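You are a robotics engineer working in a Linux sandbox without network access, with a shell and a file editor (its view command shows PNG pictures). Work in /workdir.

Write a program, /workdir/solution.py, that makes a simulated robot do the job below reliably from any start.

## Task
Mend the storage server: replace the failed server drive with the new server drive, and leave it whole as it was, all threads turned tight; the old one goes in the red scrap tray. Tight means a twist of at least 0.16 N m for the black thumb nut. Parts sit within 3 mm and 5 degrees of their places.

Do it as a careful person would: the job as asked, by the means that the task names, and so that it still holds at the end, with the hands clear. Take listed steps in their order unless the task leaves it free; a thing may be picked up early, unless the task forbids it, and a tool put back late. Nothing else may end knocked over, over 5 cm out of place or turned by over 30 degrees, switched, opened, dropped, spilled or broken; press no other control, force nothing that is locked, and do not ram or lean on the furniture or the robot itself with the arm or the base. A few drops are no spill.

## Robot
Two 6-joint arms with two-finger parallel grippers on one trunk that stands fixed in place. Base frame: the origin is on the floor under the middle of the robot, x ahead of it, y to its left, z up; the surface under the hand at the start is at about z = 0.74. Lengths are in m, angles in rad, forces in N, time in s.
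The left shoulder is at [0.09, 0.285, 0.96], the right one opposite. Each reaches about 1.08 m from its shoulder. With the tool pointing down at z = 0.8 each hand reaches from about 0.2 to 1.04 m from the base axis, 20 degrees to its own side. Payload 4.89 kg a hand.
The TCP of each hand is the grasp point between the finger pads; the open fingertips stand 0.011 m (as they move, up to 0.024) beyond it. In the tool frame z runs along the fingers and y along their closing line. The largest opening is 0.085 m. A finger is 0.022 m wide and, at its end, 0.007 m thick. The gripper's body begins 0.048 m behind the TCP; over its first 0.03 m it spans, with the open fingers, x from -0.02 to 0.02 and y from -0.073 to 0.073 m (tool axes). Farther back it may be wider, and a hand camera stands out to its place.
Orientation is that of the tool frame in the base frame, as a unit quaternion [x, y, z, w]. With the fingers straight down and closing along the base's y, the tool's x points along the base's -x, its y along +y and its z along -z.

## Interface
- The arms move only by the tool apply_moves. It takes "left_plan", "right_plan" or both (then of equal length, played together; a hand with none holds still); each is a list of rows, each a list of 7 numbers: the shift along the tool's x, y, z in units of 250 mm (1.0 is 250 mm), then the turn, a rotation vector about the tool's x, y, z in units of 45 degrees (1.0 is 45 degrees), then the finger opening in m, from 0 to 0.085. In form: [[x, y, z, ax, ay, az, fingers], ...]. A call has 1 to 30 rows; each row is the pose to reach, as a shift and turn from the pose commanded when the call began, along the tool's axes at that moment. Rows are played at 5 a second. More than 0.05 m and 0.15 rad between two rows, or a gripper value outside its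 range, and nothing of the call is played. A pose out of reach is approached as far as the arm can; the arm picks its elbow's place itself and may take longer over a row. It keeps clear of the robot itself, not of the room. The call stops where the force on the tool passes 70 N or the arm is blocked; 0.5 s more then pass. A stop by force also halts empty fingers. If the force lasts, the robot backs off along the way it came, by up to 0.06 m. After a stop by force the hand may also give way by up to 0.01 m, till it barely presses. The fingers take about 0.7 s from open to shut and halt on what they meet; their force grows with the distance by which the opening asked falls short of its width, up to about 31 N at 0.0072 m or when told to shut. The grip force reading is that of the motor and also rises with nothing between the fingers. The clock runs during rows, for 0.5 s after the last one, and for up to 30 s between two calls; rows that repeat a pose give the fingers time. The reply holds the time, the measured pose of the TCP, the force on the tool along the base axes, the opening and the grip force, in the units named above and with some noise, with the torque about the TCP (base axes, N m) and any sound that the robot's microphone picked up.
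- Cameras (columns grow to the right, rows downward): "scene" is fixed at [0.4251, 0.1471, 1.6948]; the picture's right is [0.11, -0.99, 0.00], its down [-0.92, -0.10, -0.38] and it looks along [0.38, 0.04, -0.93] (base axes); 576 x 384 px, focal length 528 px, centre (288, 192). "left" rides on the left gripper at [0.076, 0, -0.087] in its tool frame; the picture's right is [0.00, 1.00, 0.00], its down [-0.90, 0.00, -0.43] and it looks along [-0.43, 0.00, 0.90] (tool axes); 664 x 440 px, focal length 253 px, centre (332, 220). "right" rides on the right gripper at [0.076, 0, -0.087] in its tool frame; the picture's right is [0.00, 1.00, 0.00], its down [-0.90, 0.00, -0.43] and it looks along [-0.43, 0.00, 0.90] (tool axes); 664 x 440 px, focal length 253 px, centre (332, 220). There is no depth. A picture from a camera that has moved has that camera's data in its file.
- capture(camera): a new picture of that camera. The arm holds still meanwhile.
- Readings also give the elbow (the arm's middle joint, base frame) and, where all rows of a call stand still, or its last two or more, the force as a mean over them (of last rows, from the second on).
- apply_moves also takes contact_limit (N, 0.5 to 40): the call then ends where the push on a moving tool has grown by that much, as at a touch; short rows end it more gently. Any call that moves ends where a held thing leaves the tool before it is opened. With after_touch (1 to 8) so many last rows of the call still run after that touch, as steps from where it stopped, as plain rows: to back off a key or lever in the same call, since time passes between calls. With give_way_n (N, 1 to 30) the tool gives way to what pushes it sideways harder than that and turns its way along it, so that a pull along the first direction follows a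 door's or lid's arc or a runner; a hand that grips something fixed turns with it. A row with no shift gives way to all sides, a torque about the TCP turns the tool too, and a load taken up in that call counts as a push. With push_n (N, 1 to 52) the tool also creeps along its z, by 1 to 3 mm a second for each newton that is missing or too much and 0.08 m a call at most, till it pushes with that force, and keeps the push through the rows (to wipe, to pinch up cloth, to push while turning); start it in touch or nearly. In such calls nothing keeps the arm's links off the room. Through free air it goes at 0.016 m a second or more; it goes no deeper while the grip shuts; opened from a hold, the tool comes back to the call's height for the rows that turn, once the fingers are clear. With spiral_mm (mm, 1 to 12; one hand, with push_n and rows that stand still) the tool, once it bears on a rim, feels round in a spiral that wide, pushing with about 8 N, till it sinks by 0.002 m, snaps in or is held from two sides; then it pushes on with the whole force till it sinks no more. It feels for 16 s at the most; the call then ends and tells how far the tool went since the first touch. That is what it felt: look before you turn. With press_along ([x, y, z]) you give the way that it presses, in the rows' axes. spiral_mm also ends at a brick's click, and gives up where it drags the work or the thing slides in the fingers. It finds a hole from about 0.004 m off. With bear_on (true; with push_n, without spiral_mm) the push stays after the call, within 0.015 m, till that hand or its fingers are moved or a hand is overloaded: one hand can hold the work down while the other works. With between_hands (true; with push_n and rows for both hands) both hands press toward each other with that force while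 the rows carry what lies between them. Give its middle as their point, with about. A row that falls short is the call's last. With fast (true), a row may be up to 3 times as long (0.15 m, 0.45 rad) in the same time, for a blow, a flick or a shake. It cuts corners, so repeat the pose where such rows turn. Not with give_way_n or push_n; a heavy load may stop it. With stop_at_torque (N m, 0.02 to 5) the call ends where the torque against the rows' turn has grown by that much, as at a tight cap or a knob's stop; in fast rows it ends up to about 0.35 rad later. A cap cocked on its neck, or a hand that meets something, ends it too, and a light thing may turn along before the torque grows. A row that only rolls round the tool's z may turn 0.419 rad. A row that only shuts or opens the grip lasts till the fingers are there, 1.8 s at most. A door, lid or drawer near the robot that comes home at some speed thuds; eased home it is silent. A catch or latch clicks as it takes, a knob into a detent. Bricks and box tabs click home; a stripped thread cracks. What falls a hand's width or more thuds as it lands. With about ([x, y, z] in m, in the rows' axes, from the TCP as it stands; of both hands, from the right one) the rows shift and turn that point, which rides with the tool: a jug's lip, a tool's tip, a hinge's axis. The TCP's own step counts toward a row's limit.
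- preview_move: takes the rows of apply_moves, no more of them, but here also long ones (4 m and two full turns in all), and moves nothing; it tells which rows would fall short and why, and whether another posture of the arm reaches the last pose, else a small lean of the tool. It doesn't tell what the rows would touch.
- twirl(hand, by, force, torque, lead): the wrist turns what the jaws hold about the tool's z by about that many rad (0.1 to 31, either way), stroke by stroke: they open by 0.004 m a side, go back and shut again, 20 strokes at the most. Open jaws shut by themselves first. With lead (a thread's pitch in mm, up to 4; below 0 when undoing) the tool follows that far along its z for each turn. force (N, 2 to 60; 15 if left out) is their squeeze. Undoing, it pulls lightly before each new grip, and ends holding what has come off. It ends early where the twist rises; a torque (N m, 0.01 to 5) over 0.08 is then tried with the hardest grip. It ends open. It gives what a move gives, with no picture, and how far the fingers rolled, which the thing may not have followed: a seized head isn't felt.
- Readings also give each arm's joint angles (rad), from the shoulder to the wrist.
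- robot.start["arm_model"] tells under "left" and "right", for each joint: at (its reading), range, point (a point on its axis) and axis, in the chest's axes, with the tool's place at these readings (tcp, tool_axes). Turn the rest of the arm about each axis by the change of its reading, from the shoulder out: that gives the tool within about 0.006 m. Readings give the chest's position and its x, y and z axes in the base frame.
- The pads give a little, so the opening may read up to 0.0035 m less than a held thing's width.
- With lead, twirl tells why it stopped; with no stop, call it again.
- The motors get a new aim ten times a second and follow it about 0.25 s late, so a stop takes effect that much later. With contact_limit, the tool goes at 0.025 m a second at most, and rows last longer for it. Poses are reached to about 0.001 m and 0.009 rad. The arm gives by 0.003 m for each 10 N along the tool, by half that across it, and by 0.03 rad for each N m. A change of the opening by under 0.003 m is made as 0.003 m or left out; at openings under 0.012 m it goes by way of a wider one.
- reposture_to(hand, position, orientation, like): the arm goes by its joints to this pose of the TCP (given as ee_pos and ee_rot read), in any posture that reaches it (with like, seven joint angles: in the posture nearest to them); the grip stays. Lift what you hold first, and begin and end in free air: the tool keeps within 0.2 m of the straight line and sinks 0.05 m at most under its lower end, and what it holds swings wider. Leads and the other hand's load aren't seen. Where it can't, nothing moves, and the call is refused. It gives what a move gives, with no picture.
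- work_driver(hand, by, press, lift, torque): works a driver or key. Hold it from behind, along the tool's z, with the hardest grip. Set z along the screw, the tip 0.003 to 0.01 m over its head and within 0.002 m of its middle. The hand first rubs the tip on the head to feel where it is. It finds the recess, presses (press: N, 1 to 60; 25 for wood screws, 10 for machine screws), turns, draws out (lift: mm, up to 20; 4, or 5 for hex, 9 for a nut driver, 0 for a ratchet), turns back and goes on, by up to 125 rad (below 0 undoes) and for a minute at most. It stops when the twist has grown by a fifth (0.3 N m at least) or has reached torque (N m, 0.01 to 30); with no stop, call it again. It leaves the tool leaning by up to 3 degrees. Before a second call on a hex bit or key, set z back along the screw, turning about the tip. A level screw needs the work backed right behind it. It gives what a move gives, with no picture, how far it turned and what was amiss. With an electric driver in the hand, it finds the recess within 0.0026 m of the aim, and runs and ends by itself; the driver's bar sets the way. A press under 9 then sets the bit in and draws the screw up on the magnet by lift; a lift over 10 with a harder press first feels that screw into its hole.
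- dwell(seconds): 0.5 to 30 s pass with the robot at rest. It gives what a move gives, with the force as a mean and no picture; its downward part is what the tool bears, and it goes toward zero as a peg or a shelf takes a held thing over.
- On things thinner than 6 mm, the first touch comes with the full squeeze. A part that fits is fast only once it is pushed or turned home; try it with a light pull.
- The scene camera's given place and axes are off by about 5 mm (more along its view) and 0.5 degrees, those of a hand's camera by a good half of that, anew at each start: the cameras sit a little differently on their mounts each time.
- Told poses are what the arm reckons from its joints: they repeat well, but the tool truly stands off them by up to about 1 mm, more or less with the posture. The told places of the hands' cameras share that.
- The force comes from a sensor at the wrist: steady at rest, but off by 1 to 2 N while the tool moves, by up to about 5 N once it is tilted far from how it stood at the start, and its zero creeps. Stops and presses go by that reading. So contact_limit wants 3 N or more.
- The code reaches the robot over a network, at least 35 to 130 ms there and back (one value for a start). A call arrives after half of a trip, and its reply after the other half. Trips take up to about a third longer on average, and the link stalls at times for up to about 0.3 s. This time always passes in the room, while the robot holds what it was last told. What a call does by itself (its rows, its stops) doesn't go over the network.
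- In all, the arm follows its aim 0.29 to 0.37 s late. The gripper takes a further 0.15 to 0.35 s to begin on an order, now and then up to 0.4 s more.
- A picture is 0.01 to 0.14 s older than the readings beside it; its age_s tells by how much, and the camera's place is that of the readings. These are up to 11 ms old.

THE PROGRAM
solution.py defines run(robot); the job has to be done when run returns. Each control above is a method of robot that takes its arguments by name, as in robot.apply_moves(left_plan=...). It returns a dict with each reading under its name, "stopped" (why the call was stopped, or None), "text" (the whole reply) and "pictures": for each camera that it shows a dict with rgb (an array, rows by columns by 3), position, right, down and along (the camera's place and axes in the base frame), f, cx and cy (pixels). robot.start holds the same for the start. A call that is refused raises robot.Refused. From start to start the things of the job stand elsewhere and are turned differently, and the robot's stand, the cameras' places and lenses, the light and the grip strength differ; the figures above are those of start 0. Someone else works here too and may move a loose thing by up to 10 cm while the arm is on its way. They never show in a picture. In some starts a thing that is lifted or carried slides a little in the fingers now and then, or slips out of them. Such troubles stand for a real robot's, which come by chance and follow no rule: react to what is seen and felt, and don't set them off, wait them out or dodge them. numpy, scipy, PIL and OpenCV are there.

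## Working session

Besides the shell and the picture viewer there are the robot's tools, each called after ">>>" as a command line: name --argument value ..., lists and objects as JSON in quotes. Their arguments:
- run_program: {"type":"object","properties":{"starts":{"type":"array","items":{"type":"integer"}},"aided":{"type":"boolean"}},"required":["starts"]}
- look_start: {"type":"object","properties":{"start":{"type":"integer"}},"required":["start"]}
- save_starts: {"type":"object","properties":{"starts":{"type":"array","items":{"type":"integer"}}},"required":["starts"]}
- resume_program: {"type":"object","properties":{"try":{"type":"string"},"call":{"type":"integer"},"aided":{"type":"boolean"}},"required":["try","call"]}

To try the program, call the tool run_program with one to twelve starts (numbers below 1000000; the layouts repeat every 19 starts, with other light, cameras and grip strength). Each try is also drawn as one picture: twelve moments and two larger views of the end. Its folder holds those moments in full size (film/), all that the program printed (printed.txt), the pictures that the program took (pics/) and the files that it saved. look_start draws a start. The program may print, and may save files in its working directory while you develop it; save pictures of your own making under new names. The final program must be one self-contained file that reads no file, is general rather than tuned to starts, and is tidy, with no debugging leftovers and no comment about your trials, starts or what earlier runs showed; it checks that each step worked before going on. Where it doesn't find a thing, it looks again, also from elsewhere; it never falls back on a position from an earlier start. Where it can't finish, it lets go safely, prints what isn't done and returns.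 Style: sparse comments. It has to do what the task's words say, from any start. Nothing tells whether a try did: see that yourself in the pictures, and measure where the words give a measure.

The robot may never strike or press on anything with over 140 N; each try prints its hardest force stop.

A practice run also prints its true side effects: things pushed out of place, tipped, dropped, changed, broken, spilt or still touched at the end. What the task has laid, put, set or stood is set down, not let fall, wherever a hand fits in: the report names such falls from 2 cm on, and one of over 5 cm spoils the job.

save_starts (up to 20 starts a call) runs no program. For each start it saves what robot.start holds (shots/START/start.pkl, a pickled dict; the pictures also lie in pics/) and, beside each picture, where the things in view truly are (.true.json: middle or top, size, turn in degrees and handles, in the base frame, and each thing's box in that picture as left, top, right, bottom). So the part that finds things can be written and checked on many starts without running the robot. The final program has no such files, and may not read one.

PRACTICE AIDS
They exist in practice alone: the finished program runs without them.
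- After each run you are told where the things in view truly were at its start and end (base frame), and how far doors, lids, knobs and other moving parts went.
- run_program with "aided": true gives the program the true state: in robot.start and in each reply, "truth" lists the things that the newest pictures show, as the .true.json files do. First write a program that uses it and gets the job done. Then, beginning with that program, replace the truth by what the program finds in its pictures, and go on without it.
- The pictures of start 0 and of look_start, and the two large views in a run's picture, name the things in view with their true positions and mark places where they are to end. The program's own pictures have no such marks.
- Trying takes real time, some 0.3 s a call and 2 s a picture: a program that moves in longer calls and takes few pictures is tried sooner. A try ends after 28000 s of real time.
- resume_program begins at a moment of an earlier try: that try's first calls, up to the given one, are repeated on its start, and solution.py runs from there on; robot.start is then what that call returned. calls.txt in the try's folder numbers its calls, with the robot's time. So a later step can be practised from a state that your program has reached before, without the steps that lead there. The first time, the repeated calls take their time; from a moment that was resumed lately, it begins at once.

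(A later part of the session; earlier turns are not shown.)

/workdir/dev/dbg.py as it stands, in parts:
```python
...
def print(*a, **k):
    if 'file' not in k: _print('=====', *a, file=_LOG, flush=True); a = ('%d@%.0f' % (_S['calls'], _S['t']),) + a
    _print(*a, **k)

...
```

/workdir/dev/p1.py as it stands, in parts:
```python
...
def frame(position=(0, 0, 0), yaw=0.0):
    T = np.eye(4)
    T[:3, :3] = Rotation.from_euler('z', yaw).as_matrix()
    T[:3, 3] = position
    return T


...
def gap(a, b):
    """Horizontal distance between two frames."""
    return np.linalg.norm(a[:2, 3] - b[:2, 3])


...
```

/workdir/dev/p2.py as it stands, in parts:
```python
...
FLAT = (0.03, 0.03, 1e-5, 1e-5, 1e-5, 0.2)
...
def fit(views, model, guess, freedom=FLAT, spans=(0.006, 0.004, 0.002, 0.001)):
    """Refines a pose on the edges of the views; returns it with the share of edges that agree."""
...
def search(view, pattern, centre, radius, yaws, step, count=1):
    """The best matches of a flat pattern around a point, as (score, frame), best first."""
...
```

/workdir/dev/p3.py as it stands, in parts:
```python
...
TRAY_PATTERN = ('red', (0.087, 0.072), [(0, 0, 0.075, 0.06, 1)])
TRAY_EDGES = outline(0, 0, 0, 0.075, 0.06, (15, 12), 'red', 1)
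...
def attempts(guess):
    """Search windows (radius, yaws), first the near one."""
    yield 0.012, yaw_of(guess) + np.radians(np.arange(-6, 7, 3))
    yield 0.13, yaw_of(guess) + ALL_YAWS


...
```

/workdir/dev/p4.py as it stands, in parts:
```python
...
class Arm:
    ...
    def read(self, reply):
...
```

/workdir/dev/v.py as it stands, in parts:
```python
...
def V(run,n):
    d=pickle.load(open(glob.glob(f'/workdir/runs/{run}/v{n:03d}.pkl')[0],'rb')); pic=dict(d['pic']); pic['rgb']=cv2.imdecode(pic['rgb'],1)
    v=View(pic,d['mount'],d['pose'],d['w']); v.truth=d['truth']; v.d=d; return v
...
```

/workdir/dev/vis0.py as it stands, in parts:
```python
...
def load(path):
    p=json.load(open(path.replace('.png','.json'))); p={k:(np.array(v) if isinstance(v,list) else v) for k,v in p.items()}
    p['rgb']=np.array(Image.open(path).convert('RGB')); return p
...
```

```bash
cd /workdir && sed -n 1,330p dev/p5.py
```

```text
NUT_GRIP, HOOD_GRIP, DRIVE_GRIP = 0.028, 0.027, -0.004
NUT_WIDTH, HANDLE_WIDTH, DRIVE_WIDTH, DRIVE_THICKNESS = 0.0235, 0.016, 0.07, 0.0097
AJAR = 0.04
SNUG, TIGHT = 0.2, 0.24
FULL_TURNS = 2 * PI * THREAD / PITCH


def near(a, b, distance):
    return a is not None and gap(a, b) < distance and abs(wrap(yaw_of(a) - yaw_of(b))) < 10 * distance + 0.02


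class Job:
    def __init__(self, robot):
        self.arms = Arm(robot, 'left'), Arm(robot, 'right')
        self.server = self.spare = self.tray = self.hood = self.floor = self.bay = self.stray = None
        self.bench = BENCH
        self.nuts, self.turned, self.blocked = {}, {}, []

    def use(self, arm):
        for other in self.arms:
            if other is not arm:
                other.park()
        return arm

    def holding(self):
        return next((arm for arm in self.arms if arm.load), None)

    def boxes(self, besides=None):
        """What stands on the bench, as (frame, half size, top)."""
        boxes = [(self.spare, (0.037, 0.008), SPARE_TOP), (self.spare, (0.06, 0.043), 0.008),
                 (self.tray, (0.075, 0.06), TRAY_RIM)] + [(T, NUT.half, NUT_HEIGHT) for T in self.nuts.values()]
        if self.hood is None:
            boxes += [(self.server, HOOD.half, SERVER_TOP), (self.server, HANDLE.half, SERVER_TOP + HANDLE.top)]
        else:
            boxes += [(self.server, HOOD.half, SERVER_TOP - HOOD_HEIGHT), (self.server, (0.035, 0.073), SERVER_TOP),
                      (self.hood, HOOD.half, HOOD_HEIGHT), (self.hood, HANDLE.half, HOOD_HEIGHT + HANDLE.top)]
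        return [(T, half, self.bench + top) for T, half, top in boxes + self.blocked
                if besides is None or gap(T, besides) > 0.02]

    def choose(self, grips, stations, opening=None, arms=None):
        """The arm and the first of the grips with which it gets to all stations with room to spare."""
        best = (-np.inf, None, None)
        for rank, grip in enumerate(grips):
            poses = [station @ grip for station in stations]
            room = 1.0 if opening is None else clearance(poses[0], opening, self.boxes(stations[0]))
            for arm in self.arms if arms is None else arms:
                ease = arm.ease(poses)
                merit = min(ease, room, 0.02) + 0.01 * ease - 0.0005 * rank
                if merit > best[0]:
                    best = (merit, arm, grip)
        if best[0] < -0.008:
            raise Trouble('no hand gets there')
        return best[1:]

    # Finding things

    def survey(self):
        """Finds the server, the new drive, the tray and the bare bench from high up."""
        for x, y in ((0.6, 0.2), (0.7, 0.17), (0.5, 0.25), (0.7, 0.3)):
            for arm in sorted(self.arms, key=lambda a: a.height):
                arm.travel(tool((x, y * arm.side, 1.15)))
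            views = [arm.look() for arm in self.arms]
            middle = np.array([0.72, 0, self.bench])
            servers, spares, trays = [], [], []
            for view in views:
                for _, T in search(view, HOOD_PATTERN, middle + SERVER_TOP * UP, 0.32, ALL_YAWS, 0.003, 2):
                    fitted, share = fit([view], HOOD_EDGES, T, FREE)
                    servers.append((share, frame((*fitted[:2, 3], T[2, 3]), yaw_of(fitted))))
                spares += holders(view, middle + SPARE_TOP * UP, 0.35, ALL_YAWS)
                trays += search(view, TRAY_PATTERN, middle + TRAY_RIM * UP, 0.35, ALL_YAWS, 0.004)
            for name, found, least in (('server', servers, 0.62), ('spare', spares, 0.55), ('tray', trays, 0.75)):
                score, T = max(found, key=lambda m: m[0], default=(0, None))
                known = getattr(self, name)
                if score > least:
                    setattr(self, name, T if known is None else like(T, known))
            if all(T is not None for T in (self.server, self.spare, self.tray)):
                self.floor = Floor(views, np.r_[self.server[:2, 3], self.bench])
                return
        raise Trouble('the server, the new drive or the tray is not to be seen')

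    def calibrate_camera(self, arm):
        self.use(arm)
        views = []
        for x, y, z, yaw, lean in ((-0.04, 0, 0.14, 0, 0), (0, -0.04, 0.075, -1.4, 0), (0.02, 0, 0.075, 0, 0),
                                   (0, 0.04, 0.075, 1.4, 0), (0, 0, 0.085, 0, 0.4)):
            arm.travel(tool(self.server[:3, 3] + (x, y, z), yaw, lean))
            views.append(arm.look())
        hood = calibrate(views, self.server, arm.mount, self.server[2, 3])
        if hood is None:
            self.survey()
            raise Trouble('the views of the hood disagree')
        self.server = hood
        self.bench = hood[2, 3] - SERVER_TOP

    def look_around(self, arm, see, guess):
        for x, y, yaw in ((0, 0, 0), (-0.03, 0.1, 0.5), (-0.03, -0.1, -0.5), (0.08, 0, 0), (-0.12, 0, 0)):
            arm.travel(tool((guess[0, 3] + x, guess[1, 3] + y, HIGH), yaw))
            found = see(arm.look(), guess)
            if found is not None:
                return found
        raise Trouble('it is not to be seen')

    def sight(self, arm, see, guess, stance):
        """Hovers at stance(thing) until the thing is seen where it was expected."""
        for _ in range(5):
            self.use(arm).travel(stance(guess))
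            found = see(arm.look(), guess)
            if near(found, guess, 0.01):
                return found
            guess = self.look_around(arm, see, guess) if found is None else found
        raise Trouble('it does not keep still')

    def approach(self, see, guess, plan, opening):
        """Puts open fingers round a thing. plan(thing) gives the arm and the tool's pose in the thing's frame."""
        for _ in range(5):
            arm, grip = plan(guess)
            arm.opening = opening
            found = self.sight(arm, see, guess, lambda T: raised(T @ grip, 0.04))
            if near(found, guess, 0.02):
                if arm.height > (found @ grip)[2, 3] + 0.06:
                    arm.lower(raised(found @ grip, 0.035))
                    arm.move(arm.aim)
                    guess, found = found, see(arm.look(), found)
                if near(found, guess, 0.02):
                    arm.move(arm.within(raised(found @ grip, 0.035)))
                    arm.lower(found @ grip)
                    return arm, found
            guess = guess if found is None else found
        raise Trouble('it does not keep still')

    # Places for what is taken off

    def hood_place(self):
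        yaws = yaw_of(self.server) + np.radians([0, 15, -15, 30, -30, 45, -45, 60, -60, 75, -75, 90, -90])
        for spot in self.floor.places(self.boxes(), HOOD.half, yaws, 0.03, self.server[:3, 3]):
            spot = raised(spot, HOOD_HEIGHT)
            try:
                self.hood_grip(spot, self.server)
            except Trouble:
                continue
            return spot
        raise Trouble('there is no room for the hood')

    def hood_grip(self, *stations):
        grips = [tool(UP * HOOD_GRIP, side * PI / 2, lean) for lean in (0, 0.25) for side in (-1, 1)]
        if yaw_of(self.server) < 0:
            grips = [frame(yaw=PI) @ grip for grip in grips]
        lifted = [at_height(T, CLEAR + HOOD_HEIGHT) for T in stations]
        return self.choose(grips, list(stations) + lifted, AJAR)

    def nut_place(self, arm, grip):
        """A frame on the bench where this arm, with this grip on a nut, has room."""
        boxes = self.boxes()
        if self.bay is None:
            boxes.append((self.hood_place(), HOOD.half, self.bench))
        grips = [grip, tool(grip[:3, 3] * (-1, 1, 1), 0, -lean_of(grip))]
        for spot in self.floor.places(boxes, (0, 0), [0], 0.05, arm.pose[:3, 3]):
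            for yaw in (0, 0.5, -0.5, 1.0, -1.0, 1.5, -1.5):
                poses = [spot @ frame(yaw=yaw) @ grip for grip in grips]
                if (arm.ease(poses + [at_height(poses[0], SAFE)]) > 0.02
                        and all(clearance(pose, AJAR, boxes) > 0.012 for pose in poses)):
                    return spot @ frame(yaw=yaw)
        raise Trouble('there is no room for the nut')

    def set_down(self, arm, pose, opening=AJAR):
        arm.travel(pose)
        try:
            arm.lower(raised(pose, 0.018))
            if not -0.008 < arm.touch(pose, 0.01) < 0.016:
                raise Trouble('the bench is not where it should be')
        except Trouble:
            if arm.load:
                self.blocked.append((pose, (0.02, 0.02), 0.03))
            raise
        arm.jaws(opening)

    # The nuts

    def stud_grip(self, server, stud, arms=None):
        grips = [tool((0, stud, NUT_GRIP), yaw - yaw_of(server)) for yaw in (0, 0.8, -0.8)]
        return self.choose(grips, [server, raised(server, 0.03)], arms=arms)

    def reach_stud(self, stud):
        """Puts open fingers round the nut on this stud."""
        def see(view, guess):
            server = see_server(view, guess)
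            if near(server, guess, 0.01) and stud_is_bare(view, server, stud):
                raise Lost('the nut is not on its stud', server @ frame((0, stud, 0)))
            return server
        arm, self.server = self.approach(see, self.server, lambda T: self.stud_grip(T, stud), AJAR)
        return arm

    def unscrew(self, arm):
        for _ in range(6):
            stopped, _ = arm.twirl(-31)
            if stopped:
                break
        if 'come off' not in stopped:
            raise Trouble('the nut does not come off')
        nut = frame(arm.pose[:3, 3] - NUT_GRIP * UP)
        if abs(arm.width - NUT_WIDTH) > 0.004:
            raise Lost('the nut is not in the fingers', nut)
        arm.hold(NUT, nut)
        if arm.move(raised(arm.aim, 0.012), 0.002, limit=6):
            arm.jaws(AJAR)
            raise Trouble('the nut is still on its thread')
        return arm

    def put_nut(self, arm):
        grip = righting(arm.held)
        spot = self.nut_place(arm, grip)
        self.set_down(arm, spot @ grip)
        self.stray = spot
        arm.move(raised(arm.aim, 0.04), 0.01)

    def stand_nut(self, arm, stud):
        self.put_nut(arm)
        nut = see_nut(arm.look(), self.stray)
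        if nut is None:
            raise Trouble('the nut does not stand upright')
        self.nuts[stud], self.stray = nut, None

    def spot_nut(self, centre, stud):
        """Looks from several sides for a loose nut near the centre, on the bench or on the hood."""
        arm = self.use(max(self.arms, key=lambda a: a.slack(tool((*centre, SAFE)))))
        arm.opening = WIDE
        views = []
        for x, y, yaw in ((0, -0.05, 1.5), (-0.05, 0, 0), (0.07, 0, 0), (0, 0.05, -1.5)):
            arm.travel(tool((*centre + (x, y), SAFE), yaw))
            views.append(arm.look())
        known = [*self.nuts.values(), self.server @ frame((0, -stud, 0))]
        solids = [corners(T, NUT, 0.002) for T in known] + [corners(self.server, HANDLE, 0.002)]
        found = []
        for on_hood in (True, False):
            views = [view.without(solids if on_hood else [corners(self.server, SERVER, 0.002)]) for view in views]
            for point in dark_spots(views, np.r_[centre, self.bench + SERVER_TOP * on_hood]):
                if covers(self.server, HOOD.half, point) == on_hood:
                    likeness, nut = nut_posture(views, point)
                    plain = self.floor.is_bare(point) or covers(self.server, np.add(HOOD.half, 0.06), point)
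                    if likeness > (0.55 if plain else 0.72):
                        found.append((likeness - gap(nut, self.stray), nut))
        return max(found, key=lambda m: m[0], default=(0, None))[1]

    def find_nut(self, stud):
        around = place(self.server, [(-0.11, 0, 0), (0.09, 0, 0), (0, 0.16, 0), (0, -0.16, 0)])
        for centre in [self.stray[:2, 3], *around[:, :2]]:
            nut = self.spot_nut(centre, stud)
            if nut is not None and np.linalg.norm(nut[:2, 3] - centre) > 0.04:
                nut = self.spot_nut(nut[:2, 3], stud)
            if nut is not None:
                return nut
        raise Trouble('the nut is not to be seen')

    def pinch_nut(self, nut):
        boxes = [box for box in self.boxes() if not covers(*box[:2], nut[:3, 3])]

        def merit(arm, pose, tilt):
            room = min(arm.ease([pose, at_height(pose, SAFE)]), clearance(pose, AJAR, boxes), 0.006)
            return 500 * room - tilt - 0.2 * abs(lean_of(pose)) + 0.05 * (pose[0, 2] + np.cos(yaw_of(pose)))
        arm, pose, _ = max(((arm, *pinch) for pinch in pinches(nut) for arm in self.arms), key=lambda c: merit(*c))
        self.use(arm).opening = AJAR
        arm.travel(pose)
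        arm.lower(raised(pose, 0.02))
        if arm.touch(pose, 0.0) > 0:
            arm.move(raised(arm.aim, 0.002))
        arm.grasp(NUT, nut, 0.021, 0.006)
        return not arm.move(raised(arm.aim, 0.012), 0.002, limit=6)

    def recover_nut(self, stud):
        """Finds a nut that has got away and stands it up, by one swing of the hand after another."""
        self.nuts.pop(stud, None)
        self.turned.pop(stud, None)
        for count in range(6):
            if not self.holding():
                nut = self.find_nut(stud)
                if count and tilt_of(nut) < 0.1 and gap(nut, self.stray) < 0.02:
                    self.nuts[stud], self.stray = frame(nut[:3, 3]), None
                    return
                if not self.pinch_nut(nut):
                    self.holding().jaws(AJAR)
                    self.unscrew(self.reach_stud(stud))
            self.put_nut(self.holding())
        raise Trouble('the nut does not stand up')

    def nut_off(self, stud):
        if self.stray is not None:
            self.recover_nut(stud)
        else:
            self.stand_nut(self.holding() or self.unscrew(self.reach_stud(stud)), stud)

    def pick_nut(self, stud):
        def see(view, guess):
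            nut = see_nut(view, guess)
            if nut is None:
                raise Lost('the nut is not where it was put', guess)
            return nut
        seat = frame(place(self.server, (0, stud, 0.03)))
        grips = [tool(UP * NUT_GRIP, yaw) for yaw in (0, 0.5, -0.5, 1.0, -1.0, 1.5, -1.5)]
        arm, nut = self.approach(see, self.nuts[stud], lambda T: self.choose(grips, [T, seat], AJAR), AJAR)
        arm.grasp(NUT, nut, NUT_WIDTH)
        del self.nuts[stud]
        return arm

    def seat_nut(self, arm, stud):
        grip = self.stud_grip(self.server, stud, [arm])[1]
        self.server = self.sight(arm, see_server, self.server, lambda T: raised(T @ grip, 0.045))
        # A touch on the plain sheet beside the stud tells how deep the nut sits in the fingers.
        beside = self.server @ frame((-0.03, -0.06 * stud, 0)) @ grip
        arm.move(raised(beside, 0.03))
        arm.lower(raised(beside, 0.014))
        depth = NUT_GRIP + arm.touch(beside)
        if abs(depth - NUT_GRIP) > 0.012:
            raise Trouble('the hood is not where it should be')
        arm.move(raised(arm.aim, 0.022), 0.01)
        arm.move(raised(self.server @ grip, depth - 0.006))
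        view = arm.look(at_load=True)
        guess = frame(arm.pose[:3, 3] - depth * UP, yaw_of(arm.pose))
        nut = held_nut(view, guess)
        view.mask(corners(guess, NUT, 0.003))
        server = see_server(view, self.server)
        if not near(server, self.server, 0.003):
            raise Trouble('the server has moved')
        try:
            if nut is None:
                raise Trouble('the nut sits askew in the fingers')
            arm.hold(NUT, nut)
            seat = frame(place(server, (0, stud, THREAD)), yaw_of(nut))
            if arm.seek(delivering(seat, arm.held), 0.01, 0.0013, 0.004) < -0.003:
```

```bash
cd /workdir && sed -n 331,620p dev/p5.py; cat dev/build.sh dev/dbg.py dev/sub.py dev/v.py
```

```text
                raise Trouble('the nut has missed the stud')
        except Trouble:
            if arm.load:
                self.stand_nut(arm, stud)
            raise
        arm.jaws(AJAR)
        arm.move(at_height(arm.aim, seat[2, 3] + NUT_GRIP))
        self.turned[stud] = 0.0
        return arm

    def nut_on(self, stud):
        if self.stray is not None:
            self.recover_nut(stud)
        if stud in self.turned:
            arm = self.reach_stud(stud)
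        else:
            arm = self.seat_nut(self.holding() or self.pick_nut(stud), stud)
        stopped = ''
        while not stopped and self.turned[stud] < 1.4 * FULL_TURNS:
            stopped, rolled = arm.twirl(31, torque=SNUG)
            self.turned[stud] += max(rolled, 1.0)
        if stopped and 'rose to the torque' not in stopped:
            raise Trouble('turning the nut was cut short')
        if not stopped or self.turned[stud] < 0.8 * FULL_TURNS:
            arm = self.unscrew(self.reach_stud(stud))
            del self.turned[stud]
            self.stand_nut(arm, stud)
            raise Trouble('the nut did not run down its thread')
        arm.twirl(1, torque=TIGHT)
        arm.jaws(AJAR)

    # The hood

    def see_loose_hood(self, view, guess):
        """The hood, be it on the bench, in its place or askew on the server."""
        for height in (guess[2, 3], self.bench + HOOD_HEIGHT, *self.server[2, 3] + np.array([0, 0.01, 0.02, 0.04])):
            hood = see_hood(view, at_height(guess, height))
            if hood is not None:
                return hood
        return None

    def pick_hood(self, destination):
        guess = self.server if self.hood is None else self.hood
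        if self.stray is not None:
            arm = self.hood_grip(frame(self.stray[:3, 3], yaw_of(self.stray)))[0]
            guess = self.look_around(self.use(arm), self.see_loose_hood, at_height(self.stray, guess[2, 3]))
        arm, hood = self.approach(self.see_loose_hood, guess, lambda T: self.hood_grip(T, destination), AJAR)
        arm.grasp(HOOD, hood, HANDLE_WIDTH)
        self.stray = None
        if arm.move(raised(arm.aim, 0.02), 0.002, limit=12):
            arm.jaws(AJAR)
            raise Lost('the hood sticks', hood)
        return arm

    def hood_off(self):
        if not self.holding() and self.stray is None:
            self.survey()
        spot = self.hood_place()
        arm = self.holding() or self.pick_hood(spot)
        self.set_down(arm, delivering(spot, arm.held))
        self.hood = spot

    def hood_on(self):
        arm = self.holding() or self.pick_hood(self.server)
        aside = frame((-0.13, 0, 0))
        self.server = self.sight(arm, see_case, self.server, lambda T: delivering(T @ aside, arm.held))
        arm.travel(delivering(self.server, arm.held))
        for height in (0.045, 0.02):
            hood = see_hood(arm.look(at_load=True), arm.pose @ arm.held, (0.003, 0.01, 0.01, 0.1, 0.01, 0.01))
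            if hood is None:
                raise Trouble('the hood in the hand is not to be seen')
            arm.hold(HOOD, hood)
            pose = delivering(self.server, arm.held)
            arm.move(arm.within(at_height(pose, arm.height)))
            arm.lower(raised(pose, height))
            arm.align(raised(pose, height))
        if arm.seek(pose, 0.016, 0.005, 0.008) < -0.006:
            raise Trouble('the hood has missed the server')
        arm.jaws(AJAR)
        self.stray = self.server
        arm.travel(pose)
        hood = see_hood(arm.look(), self.server)
        if not near(hood, self.server, 0.004) or hood[2, 3] > self.server[2, 3] + 0.0025 or tilt_of(hood) > 0.02:
            raise Trouble('the hood is not seated')
        self.hood = self.stray = None

    # The drives

    def inspect_bays(self, bays=BAYS):
        """The colour of the strip in each bay, or None."""
        arm, grip = self.choose([tool(UP * 0.07, 0, 0.2)], [self.server])
        arm.opening = WIDE
        self.server = self.sight(arm, lambda view, T: see_case(view, T, bays), self.server, lambda T: T @ grip)
        view = arm.look()
        return {bay: strip_colour(view, self.server @ frame((0, bay, BAY_TOP))) for bay in BAYS}

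    def find_failed_drive(self):
        failed = [bay for bay, colour in self.inspect_bays().items() if colour == 'red']
        if len(failed) != 1:
            raise Trouble('no single drive is marked red')
        self.bay = failed[0]

    def other_bays(self):
        return [bay for bay in BAYS if bay != self.bay]

    def laying(self, tray, arms):
        """The arm, and the tool's pose when the failed drive has been laid flat in the tray."""
        grips = []
        for skew in (0, 0.12, -0.12):
            for turn, lean in ((0, 0.5), (PI, -0.5)):
                for heading in (0, PI):
                    pinch = frame((0, 0, TRAY_FLOOR - TRAY_RIM + 0.016), heading) @ frame((-0.037, 0, 0), skew)
                    grips.append(pinch @ tool((0, 0, 0), turn, lean) @ frame((0, 0, -0.009)))
        return self.choose(grips, [tray, raised(tray, 0.1)], 0.08, arms)

    def pull_drive(self):
        def plan(server):
            arms = []
            for arm in self.arms:
                try:
                    arms.append(self.laying(self.tray, [arm])[0])
                except Trouble:
                    pass
            grips = [tool((0, self.bay, BAY_TOP + DRIVE_GRIP), side * PI / 2) for side in (-1, 1)]
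            return self.choose(grips[::-1] if yaw_of(server) < 0 else grips, [server, raised(server, 0.09)], arms=arms)
        arm, self.server = self.approach(see_case, self.server, plan, WIDE)
        arm.grasp(FAILED, self.server @ frame((0, self.bay, BAY_TOP)), DRIVE_WIDTH)
        arm.move(raised(arm.aim, 0.012), 0.001)
        arm.move(raised(arm.aim, 0.065), 0.01)
        return arm

    def lay_drive(self, arm):
        """Stands the hanging drive on the tray's floor and lets it down flat about its lower end."""
        end = self.tray @ self.laying(self.tray, [arm])[1]
        ahead = end[:3, 2] * (1, 1, 0) / np.linalg.norm(end[:2, 2])
        floor = self.bench + TRAY_FLOOR
        length = DRIVE_LENGTH - 0.013
        tip = place(end, (0, 0, 0.009)) + length * ahead

        def pivoted(angle):
            pinch = tip - length * np.cos(angle) * ahead
            pinch[2] = floor + length * np.sin(angle) + 0.005 * np.cos(angle)
            return frame(pinch - place(end, (0, 0, 0.009))) @ end
        steep = PI / 2 - abs(lean_of(end))
        arm.travel(pivoted(steep))
        arm.lower(raised(pivoted(steep), 0.025))
        if not tray_is_there(arm.look(), self.tray):
            raise Trouble('the tray has moved')
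        above = arm.touch(pivoted(steep), 0.012)
        if not -0.01 < above < 0.022:
            raise Trouble('the floor of the tray is not where it should be')
        length += above / np.sin(steep)
        arm.play([pivoted(angle) for angle in np.linspace(steep, np.arcsin(0.01 / length), 24)])
        arm.jaws(0.08)

    def drive_out(self):
        if self.stray is not None:
            if self.inspect_bays(self.other_bays())[self.bay] != 'red':
                raise Trouble('the failed drive is lost')
            self.stray = None
        arm = self.holding() or self.pull_drive()

        def over(tray):
            return tool(tray[:3, 3] + (0.04, 0, 0))
        self.tray = self.sight(arm, see_tray, self.tray, over)
        self.lay_drive(arm)
        self.stray = self.tray
        arm.travel(over(self.tray))
        view = arm.look()
        tray = see_tray(view, self.tray)
        if tray is None or tray_is_empty(view, tray):
            raise Trouble('the failed drive is not seen in the tray')
        self.tray, self.stray = tray, None

    def pick_spare(self, slot):
        def plan(spare):
            grips = [tool(UP * 0.002, 0, lean) for lean in (0.2, 0.3, 0.4, 0.5, 0.6, 0)]
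            return self.choose(grips, [spare, raised(spare, 0.05), slot, raised(slot, 0.08)], 0.03)
        arm, self.spare = self.approach(see_spare, self.spare, plan, 0.03)
        arm.grasp(SPARE, self.spare, DRIVE_THICKNESS)
        self.stray = None
        arm.move(raised(arm.aim, 0.05), 0.008)
        return arm

    def measure_drive(self, arm, stance):
        """Finds how the drive hangs in the fingers, against the bench beside the server."""
        for offset in ((-0.11, 0, 0), (-0.14, 0.04, 0), (-0.08, 0.12, 0)):
            arm.travel(stance(self.server @ frame(offset)))
            drive = held_drive(arm.look(at_load=True), arm.pose @ arm.held)
            if drive is not None:
                return arm.hold(SPARE, drive)
        raise Trouble('the drive in the hand is not to be seen')

    def drive_in(self):
        slot = frame((0, self.bay, BAY_TOP))
        arm = self.holding() or self.pick_spare(self.server @ slot)

        def over(server):
            return delivering(server @ slot, arm.held, (0, 0, -DRIVE_LENGTH))

        def see(view, guess):
            return see_case(view, guess, self.other_bays())
        self.measure_drive(arm, over)
        self.server = self.sight(arm, see, self.server, over)
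        arm.move(arm.within(at_height(over(self.server), arm.height)))
        arm.move(arm.within(raised(over(self.server), 0.11)), 0.01)
        arm.lower(raised(over(self.server), 0.078))
        arm.move(arm.aim)
        server = see(arm.look(), self.server)
        if not near(server, self.server, 0.004):
            raise Trouble('the server has moved')
        self.server, pose = server, over(server)
        arm.heard = ''
        arm.seek(raised(pose, 0.03), 0.042, 0.01, 0.0)
        arm.touch(at_height(arm.aim, pose[2, 3] + 0.006), 0.0)
        for force in (20, 35):
            arm.play([arm.aim] * 15, push_n=force, press_along=[float(v) for v in -arm.pose[2, :3]])
            if 'snap' in arm.heard or abs(arm.height - pose[2, 3]) < 0.0015:
                return arm.jaws(0.02)
        raise Trouble('the drive is not home')

    def check_drives(self):
        if set(self.inspect_bays().values()) != {'green'}:
            raise Trouble('not every bay shows a sound drive')

    # The job

    def steps(self):
        return [('finding the parts', self.survey),
                *((f'checking the {arm.hand} camera', partial(self.calibrate_camera, arm)) for arm in self.arms),
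                ('finding free bench', self.survey),
                *((f'taking off nut {k}', partial(self.nut_off, stud)) for k, stud in enumerate(STUDS, 1)),
                ('taking off the hood', self.hood_off),
                ('finding the failed drive', self.find_failed_drive),
                ('scrapping the failed drive', self.drive_out),
                ('fitting the new drive', self.drive_in),
                ('checking the drives', self.check_drives),
                ('putting on the hood', self.hood_on),
                *((f'tightening nut {k}', partial(self.nut_on, stud)) for k, stud in enumerate(STUDS, 1))]

    def back_off(self):
        for arm in self.arms:
            if not arm.load and arm.opening == SHUT:
                arm.release()
            arm.rise()

    def attempt(self, name, step, tries=5):
        for _ in range(tries):
            try:
                self.back_off()
                step()
                return True
            except Exception as trouble:
                print(f'{name}: {trouble}')
                if isinstance(trouble, Lost):
                    self.stray = trouble.where
        return False

    def put_away(self):
        arm = self.holding()
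        if arm.load is NUT:
            self.put_nut(arm)
        elif arm.load is FAILED:
            self.lay_drive(arm)
        else:
            self.set_down(arm, delivering(self.hood_place() if arm.load is HOOD else self.spare, arm.held))

    def withdraw(self):
        for arm in self.arms:
            if arm.load:
                arm.touch(at_height(arm.aim, self.bench + NUT_GRIP))
                arm.release()
            arm.park()


def run(robot):
    job = Job(robot)
    steps = job.steps()
    while steps and job.attempt(*steps[0]):
        del steps[0]
    if job.holding():
        job.attempt('setting down the load', job.put_away, 1)
    job.attempt('drawing back', job.withdraw)
    print('Not done: ' + ', '.join(name for name, _ in steps) if steps else 'The server is mended.')
#!/bin/bash
cd /workdir
cat dev/p1.py dev/p2.py dev/p3.py dev/p4.py dev/p5.py > solution.py
for f in "$@"; do cat dev/$f.py >> solution.py; done
python3 -c "import ast;ast.parse(open('solution.py').read())" && wc -l solution.py


# ---------------------------------------------------------------- development logging
import pickle as _pk, sys as _sys
np.set_printoptions(precision=1, suppress=True, linewidth=200)
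_S = dict(t=0, truth={}, n=0, calls=-2, step=0)
_LOG = open('log.txt', 'w')
def _p(*a):
    print('%4d %4.0f' % (_S['calls'], _S['t']), *a, file=_LOG, flush=True)
def _f(T):
    if T is None: return 'None'
    return '(%.1f %.1f %.1f | %.1f)' % (*(T[:3, 3] * 1000), np.degrees(yaw_of(T)))
_read = Arm.read
def _read2(self, reply):
    _S['t'] = reply.get('time', 0); _S['calls'] += 1
    try:
        return _read(self, reply)
    finally:
        extra = [l[:150] for l in reply.get('text', '').split('\n') if not l.startswith(('left', 'right', 'chest', 'time')) and l.strip()]
        extra = [l for l in extra if not l.startswith(('stops so far', 'strokes'))]
        extra = ['touch' if 'as much as was asked' in l else l for l in extra]
        tr = [t for t in reply.get('truth', []) if 'centre' in t and any(k in t['name'] for k in ('hood', 'drive', 'black')) and 'holder' not in t['name']]
        if tr and self.squeeze > 5:
            t = min(tr, key=lambda t: np.linalg.norm(t['centre'] - place(self.pose, (0, 0, 0.03))))
            extra.insert(0, 'HELD %s %s tilt %s' % (t['name'][-5:], np.round(place(np.linalg.inv(self.pose), t['centre']) * 1000), t.get('tilt')))
        fr = _sys._getframe(1); names = []
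        while fr and len(names) < 3:
            if fr.f_code.co_name not in ('play', '<lambda>') and not fr.f_code.co_name.startswith('_'): names.append(fr.f_code.co_name)
            fr = fr.f_back
        _p(self.hand[0], '<'.join(names), _f(self.pose), 'ln %.0f' % np.degrees(lean_of(self.pose)), 'F', np.array(reply[self.hand + '_contact_force']), 'w %.1f g %.0f' % (self.width * 1000, self.squeeze), *(extra if _S['calls'] > 0 else []))
Arm.read = _read2
class _Eye:
    def __init__(self, robot): self.robot = robot
    def capture(self, camera):
        self.r = self.robot.capture(camera=camera); return self.r
_look0 = Arm.look
def _look(self, **k):
    robot = self.robot; self.robot = eye = _Eye(robot)
    try: view = _look0(self, **k)
    finally: self.robot = robot
    r = eye.r; _S['calls'] += 1; _S['n'] += 1
    pic = r['pictures'][self.hand]
    _S['truth'] = r.get('truth', [])
    ok, jpg = cv2.imencode('.png', pic['rgb'])
    _pk.dump(dict(pic={**pic, 'rgb': jpg}, hand=self.hand, pose=self.pose, w=self.width, mount=self.mount.copy(), truth=_S['truth'], call=_S['calls']), open('v%03d.pkl' % _S['n'], 'wb'))
    now = {}
    for t in _S['truth']:
        if 'centre' in t and any(k in t['name'] for k in ('server', 'black', 'scrap')) and 'leaf' not in t['name'] and not (t['name'] == 'server drive' and abs(t['centre'][2] - 0.8) < 0.0005):
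            now['%s%s' % (t['name'].replace('server ', '').replace('black thumb ', '').replace('storage ', '').replace('red scrap ', '').replace(' ', '_'), '(%.0f %.0f %.0f|%.0f%s)' % (*(1000 * np.array(t['centre'])), t['yaw'] + 90, ' tilt %d' % t['tilt'] if t.get('tilt') else ''))] = 1
    _p('   LOOK v%03d' % _S['n'], ' '.join(k for k in now if k not in _S.setdefault('seen', {})))
    _S['seen'].update(now)
    return view
Arm.look = _look
def _wrap(name):
    fn = globals()[name]
    def w(*a, **k):
        r = fn(*a, **k)
        if name.startswith('held') and r is not None:
            d = np.linalg.inv(a[1]) @ r
            _p('     ', name, 'shift', d[:3, 3] * 1000, 'rot', np.degrees(Rotation.from_matrix(d[:3, :3]).as_rotvec()))
        else:
            if name == 'see_hood' and r is not None and len(a) > 2:
                d = untwist(np.linalg.inv(a[1]) @ r); _p('      hood shift', d[:3] * 1000, np.degrees(d[3:]))
            _p('     ', name, [_f(T) for T in r] if isinstance(r, list) else _f(r), (a[2] * 1000) if name == 'calibrate' else '')
        return r
    globals()[name] = w
for _n in ('see_hood', 'see_case', 'see_spare', 'see_tray', 'see_nut', 'see_server', 'held_nut', 'held_drive', 'calibrate'):
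    _wrap(_n)
_red = redness
def redness(*a):
    r = _red(*a); _p('      redness %.2f' % r); return r
_np = nut_posture
def nut_posture(views, point):
    r = _np(views, point)
    _p('      posture', point * 1000, '%.2f' % r[0], _f(r[1]), '' if r[1] is None else 'tilt %.0f' % np.degrees(tilt_of(r[1])))
    return r
_print = print
def print(*a, **k):
    if 'file' not in k: _print('=====', *a, file=_LOG, flush=True); a = ('%d@%.0f' % (_S['calls'], _S['t']),) + a
    _print(*a, **k)

_attempt = Job.attempt
def _attempt2(self, name, step, *more):
    _S['step'] += 1
    if _S['step'] < _S.get('from', 0): return True
    if _S['step'] == _S.get('from'):
        st = _pk.loads(__import__('zlib').decompress(__import__('base64').b64decode(_S['state'])))
        for a, d in zip(self.arms, st.pop('arms')): a.__dict__.update(d)
        fl = st.pop('floor'); self.__dict__.update(st)
        if fl: self.floor = Floor([], fl[0]); self.floor.bare = fl[1]
    st = dict(self.__dict__, arms=[{k: v for k, v in a.__dict__.items() if k not in ('robot', 'load')} for a in self.arms], floor=self.floor and (self.floor.origin, self.floor.bare))
    _pk.dump((_S['calls'], st), open('state%d.pkl' % _S['step'], 'wb'))
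    _print('===== step', _S['step'], name, file=_LOG, flush=True)
    def logged():
        try: step()
        except Exception as e:
            if not isinstance(e, Trouble): __import__('traceback').print_exc()
            raise
    return _attempt(self, name, logged, *more)
Job.attempt = _attempt2
def sub(f,a,b,n=1):
    f='/workdir/dev/'+f+'.py'; s=open(f).read(); assert s.count(a)>=1,(f,a); open(f,'w').write(s.replace(a,b) if n==0 else s.replace(a,b,n))
def cut(f,a,b,new):
    f='/workdir/dev/'+f+'.py'; s=open(f).read(); i=s.index(a); j=s.index(b,i) if b else len(s); open(f,'w').write(s[:i]+new+s[j:])
import pickle,sys,time,glob
exec(''.join(open(f'/workdir/dev/p{i}.py').read() for i in (1,2,3,4,5)))
sys.path.insert(0,'/workdir/dev'); from mont import mont
np.set_printoptions(precision=2,suppress=True,linewidth=170)
def V(run,n):
    d=pickle.load(open(glob.glob(f'/workdir/runs/{run}/v{n:03d}.pkl')[0],'rb')); pic=dict(d['pic']); pic['rgb']=cv2.imdecode(pic['rgb'],1)
    v=View(pic,d['mount'],d['pose'],d['w']); v.truth=d['truth']; v.d=d; return v
def overlay(v,models=(),z=2,gain=1.0):
    im=v.rgb*gain; im[v.clear<0.5]=im[v.clear<0.5]*0.7+[0,0,70]
    im=cv2.resize(np.clip(im,0,255).astype(np.uint8),None,fx=z,fy=z,interpolation=cv2.INTER_CUBIC)
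    for E,T in models:
        for u in v.project(place(T,[e[0] for e in E])): cv2.circle(im,tuple(int(a) for a in np.round((u+0.5)*z-0.5)),1,(255,255,0),-1)
    return im
def f(T): return None if T is None else '(%.1f %.1f %.1f | %.1f)' % (*(T[:3, 3] * 1000), np.degrees(yaw_of(T)))
if __name__=='__main__' and len(sys.argv)>2:
    ims=[]
    for a in sys.argv[3:]:
        run,ns=a.split(':')
        ims+=[V(run,int(n)).rgb.astype(np.uint8) for n in ns.split(',')]
    mont(ims,'/workdir/tmp/a.png',int(sys.argv[1]),float(sys.argv[2]))
```

```bash
cd /workdir && cat > /tmp/t.py <<'EOF'
exec(open('/workdir/dev/v.py').read().split("if __name__")[0])
import re,os
# all see_tray calls in logs
cases=[]
for d in sorted(glob.glob('runs/0[12][0-9]_*')):
    if not os.path.exists(d+'/log.txt'): continue
    L=open(d+'/log.txt').read().splitlines()
    last=None; prev=None
    for l in L:
        m=re.search(r'LOOK v(\d+)',l)
        if m: last=int(m.group(1))
        m=re.search(r'see_tray (None|\(([-\d. ]+)\| ([-\d.]+)\))',l)
        if m: cases.append((os.path.basename(d),last,m.group(1)))
print(len(cases))
pickle.dump(cases,open('/tmp/cases.pkl','wb'))
for c in cases:
    if c[2]=='None': print(c)
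v=V('021_start49',28)
print([t for t in v.truth if 'scrap' in t['name']])
EOF
python3 /tmp/t.py; python3 dev/v.py 2 1 021_start49:28 019_start23:27 019_start30:27 019_start26:53
```

```text
76
('019_start23', 27, 'None')
('019_start26', 53, 'None')
('019_start30', 27, 'None')
('019_start31', 27, 'None')
('021_start49', 28, 'None')
[{'name': 'red scrap tray', 'top': [0.742, -0.073, 0.744], 'size': [0.11, 0.14], 'yaw': -90.0}, {'name': 'red scrap tray', 'centre': [0.742, -0.073, 0.754], 'size': [0.12, 0.15, 0.028], 'yaw': -90.0, 'tilt': 0, 'foot_top_z': [0.74, 0.768]}]
```

View /workdir/tmp/a.png

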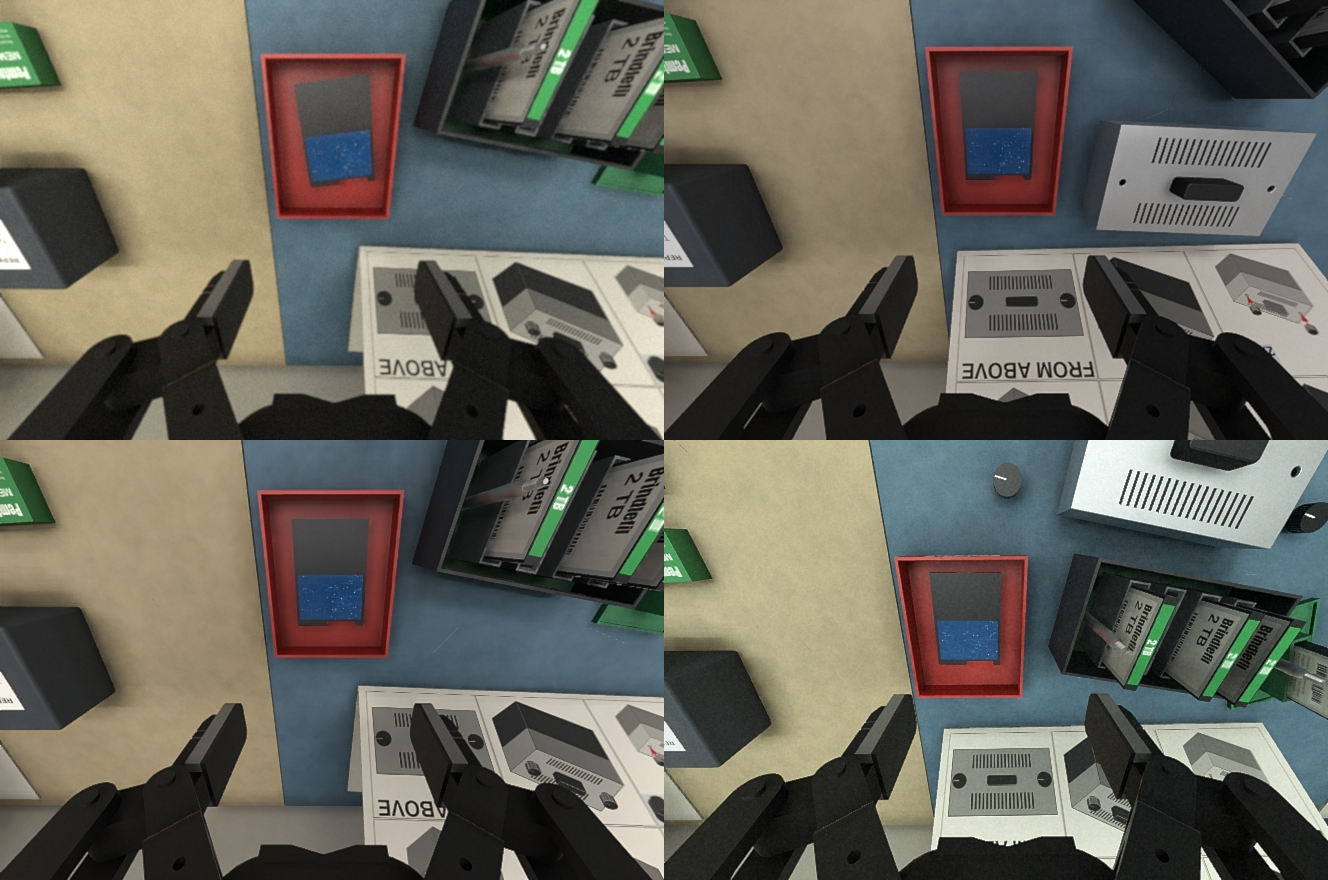

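```bash
cd /workdir && cat > /tmp/t.py <<'EOF'
exec(open('/workdir/dev/v.py').read().split("if __name__")[0])
cases=pickle.load(open('/tmp/cases.pkl','rb'))
RING=('red', (0.087, 0.072), [(0, 0, 0.075, 0.06, 1),(0,0,0.055,0.04,0.5)])
rng=np.random.default_rng(0)
for run,n,res in cases:
    try: v=V(run,n)
    except Exception as e: print(run,n,'x'); continue
    tr=[t for t in v.truth if 'scrap' in t['name'] and 'centre' in t]
    if not tr: continue
    T0=frame((*tr[0]['centre'][:2],0.768),np.radians(tr[0]['yaw']+90))
    g=T0@frame((*rng.normal(0,0.003,2),0),rng.normal(0,0.03))
    out=[]
    for P in (TRAY_PATTERN,RING):
        for radius,yaws in attempts(g):
            score,T=search(v,P,g[:3,3],radius,yaws,0.003)[0]
            T,share=fit([v],TRAY_EDGES,T,FLAT,(0.012,0.008,0.004,0.002))
            out.append('%.2f %.2f %4.1f'%(score,share,1000*gap(T,T0)))
    T,share=fit([v],TRAY_EDGES,g,FLAT,(0.012,0.008,0.004,0.002))
    print(run[:3],run[9:],n,'N' if res=='None' else ' ',' | '.join(out),'| %.2f %.1f'%(share,1000*gap(T,T0)))
EOF
python3 /tmp/t.py
```

```text
011 12 24   0.95 0.98  0.4 | 0.95 0.98  0.4 | 0.68 0.98  0.4 | 0.68 0.98  0.4 | 0.98 0.4
011 9 26   0.91 0.78  0.7 | 0.91 0.78  0.7 | 0.62 0.78  0.7 | 0.62 0.78  0.7 | 0.78 0.7
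015 0 24   0.79 0.76  0.4 | 0.79 0.76  0.4 | 0.48 0.76  0.4 | 0.49 0.56 21.2 | 0.76 0.4
015 0 25   0.81 0.76  0.6 | 0.81 0.76  0.6 | 0.49 0.76  0.6 | 0.49 0.46 21.4 | 0.76 0.6
015 0 26   0.79 0.76  0.6 | 0.79 0.76  0.6 | 0.48 0.76  0.6 | 0.49 0.57 21.4 | 0.76 0.6
015 18 24   0.86 0.78  0.3 | 0.86 0.78  0.3 | 0.54 0.78  0.3 | 0.54 0.78  0.3 | 0.78 0.3
015 18 25   0.86 0.78  0.2 | 0.86 0.78  0.2 | 0.54 0.78  0.2 | 0.54 0.78  0.2 | 0.78 0.2
015 18 26   0.86 0.78  0.1 | 0.86 0.78  0.1 | 0.55 0.78  0.1 | 0.55 0.78  0.1 | 0.78 0.1
015 3 24   0.92 1.00  0.4 | 0.92 1.00  0.4 | 0.65 1.00  0.4 | 0.65 1.00  0.4 | 1.00 0.4
015 4 24   0.95 1.00  0.4 | 0.95 1.00  0.4 | 0.69 1.00  0.4 | 0.69 1.00  0.4 | 1.00 0.4
015 6 24   0.78 0.72  0.7 | 0.78 0.72  0.7 | 0.47 0.72  0.7 | 0.50 0.56 21.3 | 0.72 0.7
015 6 25   0.80 0.72  0.9 | 0.80 0.72  0.9 | 0.48 0.72  0.9 | 0.49 0.46 21.5 | 0.72 0.9
015 6 26   0.79 0.74  0.9 | 0.79 0.74  0.9 | 0.47 0.72  0.9 | 0.49 0.54 21.5 | 0.72 0.9
015 8 26   0.90 0.80  0.4 | 0.90 0.80  0.4 | 0.60 0.80  0.4 | 0.59 0.80  0.4 | 0.80 0.4
017 1 24   0.44 0.59  0.7 | 0.49 0.36 175.8 | 0.32 0.59  0.7 | 0.42 0.36 175.8 | 0.59 0.7
017 10 24   0.48 0.64  1.1 | 0.54 0.09 43.2 | 0.35 0.64  1.1 | 0.38 0.35 112.7 | 0.64 1.1
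017 11 24   0.94 1.00  0.9 | 0.94 1.00  0.9 | 0.67 1.00  0.9 | 0.67 1.00  0.9 | 1.00 0.9
017 13 24   0.87 0.76  0.2 | 0.87 0.76  0.2 | 0.56 0.76  0.2 | 0.56 0.76  0.2 | 0.76 0.2
017 14 24   0.90 0.78  0.9 | 0.90 0.78  0.9 | 0.61 0.78  0.9 | 0.61 0.78  0.9 | 0.78 0.9
017 15 24   0.93 0.87  0.5 | 0.93 0.87  0.5 | 0.66 0.87  0.5 | 0.66 0.87  0.5 | 0.87 0.5
017 16 24   0.93 0.89  1.4 | 0.92 0.89  1.4 | 0.64 0.89  1.4 | 0.62 0.89  1.4 | 0.89 1.4
017 17 24   0.93 0.70  0.7 | 0.93 0.70  0.7 | 0.66 0.70  0.7 | 0.66 0.70  0.7 | 0.72 0.7
017 2 24   0.81 0.72  1.8 | 0.81 0.72  1.8 | 0.47 0.72  1.7 | 0.48 0.46 22.4 | 0.72 1.7
017 5 26   0.94 0.89  0.1 | 0.94 0.89  0.1 | 0.67 0.89  0.1 | 0.67 0.89  0.1 | 0.89 0.1
018 1 26   0.47 0.64  0.3 | 0.52 0.04 34.2 | 0.33 0.64  0.3 | 0.43 0.36 181.5 | 0.64 0.3
018 1 27   0.63 0.98  0.8 | 0.65 0.98  0.8 | 0.66 0.98  0.8 | 0.66 0.98  0.8 | 0.98 0.8
018 2 26   0.81 0.63  1.6 | 0.81 0.63  1.6 | 0.48 0.65  1.6 | 0.49 0.46 22.1 | 0.65 1.6
018 2 27   0.71 0.74  1.0 | 0.71 0.76  1.0 | 0.75 0.74  1.0 | 0.74 0.76  1.0 | 0.76 1.0
019 19 26   0.81 0.74  1.3 | 0.81 0.74  1.3 | 0.49 0.74  1.3 | 0.49 0.74  1.3 | 0.74 1.3
019 19 27   0.70 0.91  0.8 | 0.68 0.91  0.8 | 0.76 0.91  0.8 | 0.74 0.91  0.8 | 0.91 0.8
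019 22 26   0.94 1.00  1.0 | 0.94 1.00  1.0 | 0.67 1.00  1.0 | 0.67 1.00  1.0 | 1.00 1.0
019 22 27   0.73 1.00  1.1 | 0.73 1.00  1.0 | 0.75 1.00  1.1 | 0.75 1.00  1.0 | 1.00 1.0
019 23 26   0.95 1.00  0.2 | 0.93 1.00  0.2 | 0.69 1.00  0.2 | 0.67 1.00  0.2 | 1.00 0.2
019 23 27 N 0.43 0.94  0.2 | 0.43 0.94  0.2 | 0.68 0.94  0.2 | 0.67 0.94  0.2 | 0.94 0.2
019 24 26   0.93 1.00  0.5 | 0.92 1.00  0.5 | 0.64 1.00  0.5 | 0.64 1.00  0.5 | 1.00 0.5
019 24 27   0.77 1.00  0.3 | 0.77 1.00  0.3 | 0.73 1.00  0.3 | 0.73 1.00  0.3 | 1.00 0.3
019 25 26   0.80 0.76  0.3 | 0.80 0.76  0.3 | 0.47 0.76  0.3 | 0.49 0.46 21.2 | 0.76 0.3
019 25 27   0.73 1.00  0.5 | 0.73 1.00  0.5 | 0.73 1.00  0.5 | 0.73 1.00  0.5 | 1.00 0.5
019 26 52   0.60 0.65  0.6 | 0.65 0.44 20.9 | 0.35 0.65  0.6 | 0.51 0.36 155.9 | 0.67 0.6
019 26 53 N 0.42 0.93  0.4 | 0.43 0.31 174.1 | 0.64 0.93  0.4 | 0.63 0.93  0.4 | 0.93 0.4
019 27 28   0.90 0.67  0.1 | 0.90 0.67  0.1 | 0.60 0.67  0.1 | 0.60 0.67  0.1 | 0.67 0.1
019 27 29   0.71 0.70  0.6 | 0.71 0.70  0.6 | 0.74 0.70  0.6 | 0.74 0.70  0.6 | 0.70 0.6
019 28 28   0.92 0.78  0.7 | 0.92 0.78  0.7 | 0.62 0.78  0.7 | 0.62 0.78  0.7 | 0.78 0.7
019 28 29   0.76 1.00  0.5 | 0.76 1.00  0.5 | 0.75 1.00  0.5 | 0.75 1.00  0.5 | 1.00 0.5
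019 29 26   0.47 0.61  1.7 | 0.53 0.08 35.2 | 0.35 0.61  1.7 | 0.35 0.61  1.7 | 0.61 1.7
019 29 27   0.65 0.98  0.9 | 0.66 0.98  0.9 | 0.70 0.98  0.9 | 0.70 0.98  0.9 | 0.98 0.9
019 30 26   0.94 1.00  0.6 | 0.94 1.00  0.6 | 0.66 1.00  0.6 | 0.66 1.00  0.6 | 1.00 0.6
019 30 27 N 0.43 1.00  0.9 | 0.43 1.00  0.9 | 0.69 1.00  0.9 | 0.69 1.00  0.9 | 1.00 0.9
019 31 26   0.95 1.00  0.9 | 0.94 1.00  0.9 | 0.67 1.00  0.9 | 0.66 1.00  0.9 | 1.00 0.9
019 31 27 N 0.48 1.00  0.5 | 0.48 1.00  0.5 | 0.74 1.00  0.5 | 0.74 1.00  0.5 | 1.00 0.5
019 32 26   0.90 0.76  0.3 | 0.90 0.76  0.3 | 0.60 0.76  0.3 | 0.60 0.76  0.3 | 0.76 0.3
019 32 27   0.70 0.91  0.7 | 0.69 0.91  0.7 | 0.74 0.91  0.7 | 0.73 0.91  0.7 | 0.91 0.7
021 38 26   0.81 0.76  0.7 | 0.81 0.76  0.7 | 0.48 0.76  0.7 | 0.48 0.76  0.7 | 0.76 0.7
021 38 28   0.73 1.00  0.1 | 0.73 1.00  0.1 | 0.75 1.00  0.1 | 0.75 1.00  0.1 | 1.00 0.1
021 39 28   0.49 0.62  0.5 | 0.53 0.08 34.4 | 0.35 0.62  0.5 | 0.38 0.28 183.2 | 0.62 0.5
021 39 30   0.63 0.96  0.6 | 0.64 0.96  0.6 | 0.68 0.96  0.6 | 0.67 0.96  0.6 | 0.96 0.6
021 40 26   0.81 0.76  0.3 | 0.80 0.76  0.3 | 0.49 0.76  0.3 | 0.49 0.46 21.1 | 0.76 0.3
021 40 28   0.44 1.00  0.6 | 0.44 1.00  0.6 | 0.66 1.00  0.6 | 0.66 1.00  0.6 | 1.00 0.6
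021 42 26   0.94 1.00  0.6 | 0.92 1.00  0.6 | 0.67 1.00  0.6 | 0.65 1.00  0.6 | 1.00 0.6
021 42 28   0.43 1.00  0.5 | 0.56 0.36 132.7 | 0.67 1.00  0.5 | 0.67 1.00  0.5 | 1.00 0.5
021 45 26   0.62 0.65  0.9 | 0.64 0.39 21.2 | 0.37 0.65  0.9 | 0.52 0.34 154.1 | 0.65 0.9
021 45 28   0.42 0.93  0.5 | 0.45 0.00 189.8 | 0.64 0.93  0.5 | 0.64 0.93  0.5 | 0.93 0.5
021 49 26   0.94 0.91  0.6 | 0.94 0.91  0.6 | 0.68 0.93  0.6 | 0.68 0.93  0.6 | 0.94 0.6
021 49 28 N 0.43 0.98  1.1 | 0.56 0.36 132.8 | 0.67 0.98  1.1 | 0.65 0.98  1.1 | 0.98 1.1
021 50 26   0.95 1.00  0.5 | 0.95 1.00  0.5 | 0.69 1.00  0.5 | 0.69 1.00  0.5 | 1.00 0.5
021 50 28   0.48 1.00  0.2 | 0.48 1.00  0.2 | 0.74 1.00  0.2 | 0.74 1.00  0.2 | 1.00 0.2
021 52 26   0.93 1.00  0.6 | 0.93 1.00  0.6 | 0.66 1.00  0.6 | 0.66 1.00  0.6 | 1.00 0.6
021 52 28   0.74 1.00  0.4 | 0.74 1.00  0.4 | 0.75 1.00  0.4 | 0.75 1.00  0.4 | 1.00 0.4
021 53 26   0.93 1.00  0.5 | 0.93 1.00  0.5 | 0.66 1.00  0.5 | 0.66 1.00  0.5 | 1.00 0.5
021 53 28   0.74 1.00  0.2 | 0.73 1.00  0.2 | 0.74 1.00  0.2 | 0.72 1.00  0.2 | 1.00 0.2
021 54 26   0.94 1.00  1.3 | 0.94 1.00  1.3 | 0.66 1.00  1.3 | 0.66 1.00  1.3 | 1.00 1.3
021 54 28   0.73 1.00  0.5 | 0.73 1.00  0.5 | 0.73 1.00  0.5 | 0.73 1.00  0.5 | 1.00 0.5
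021 55 26   0.93 1.00  1.5 | 0.93 1.00  1.5 | 0.65 1.00  1.5 | 0.65 1.00  1.5 | 1.00 1.5
021 55 28   0.43 1.00  1.4 | 0.46 0.36 133.0 | 0.66 1.00  1.4 | 0.65 1.00  1.4 | 1.00 1.4
021 56 26   0.89 0.78  0.4 | 0.89 0.78  0.4 | 0.58 0.78  0.4 | 0.58 0.78  0.4 | 0.78 0.4
021 56 28   0.44 1.00  0.5 | 0.44 1.00  0.5 | 0.68 1.00  0.5 | 0.68 1.00  0.5 | 1.00 0.5
```

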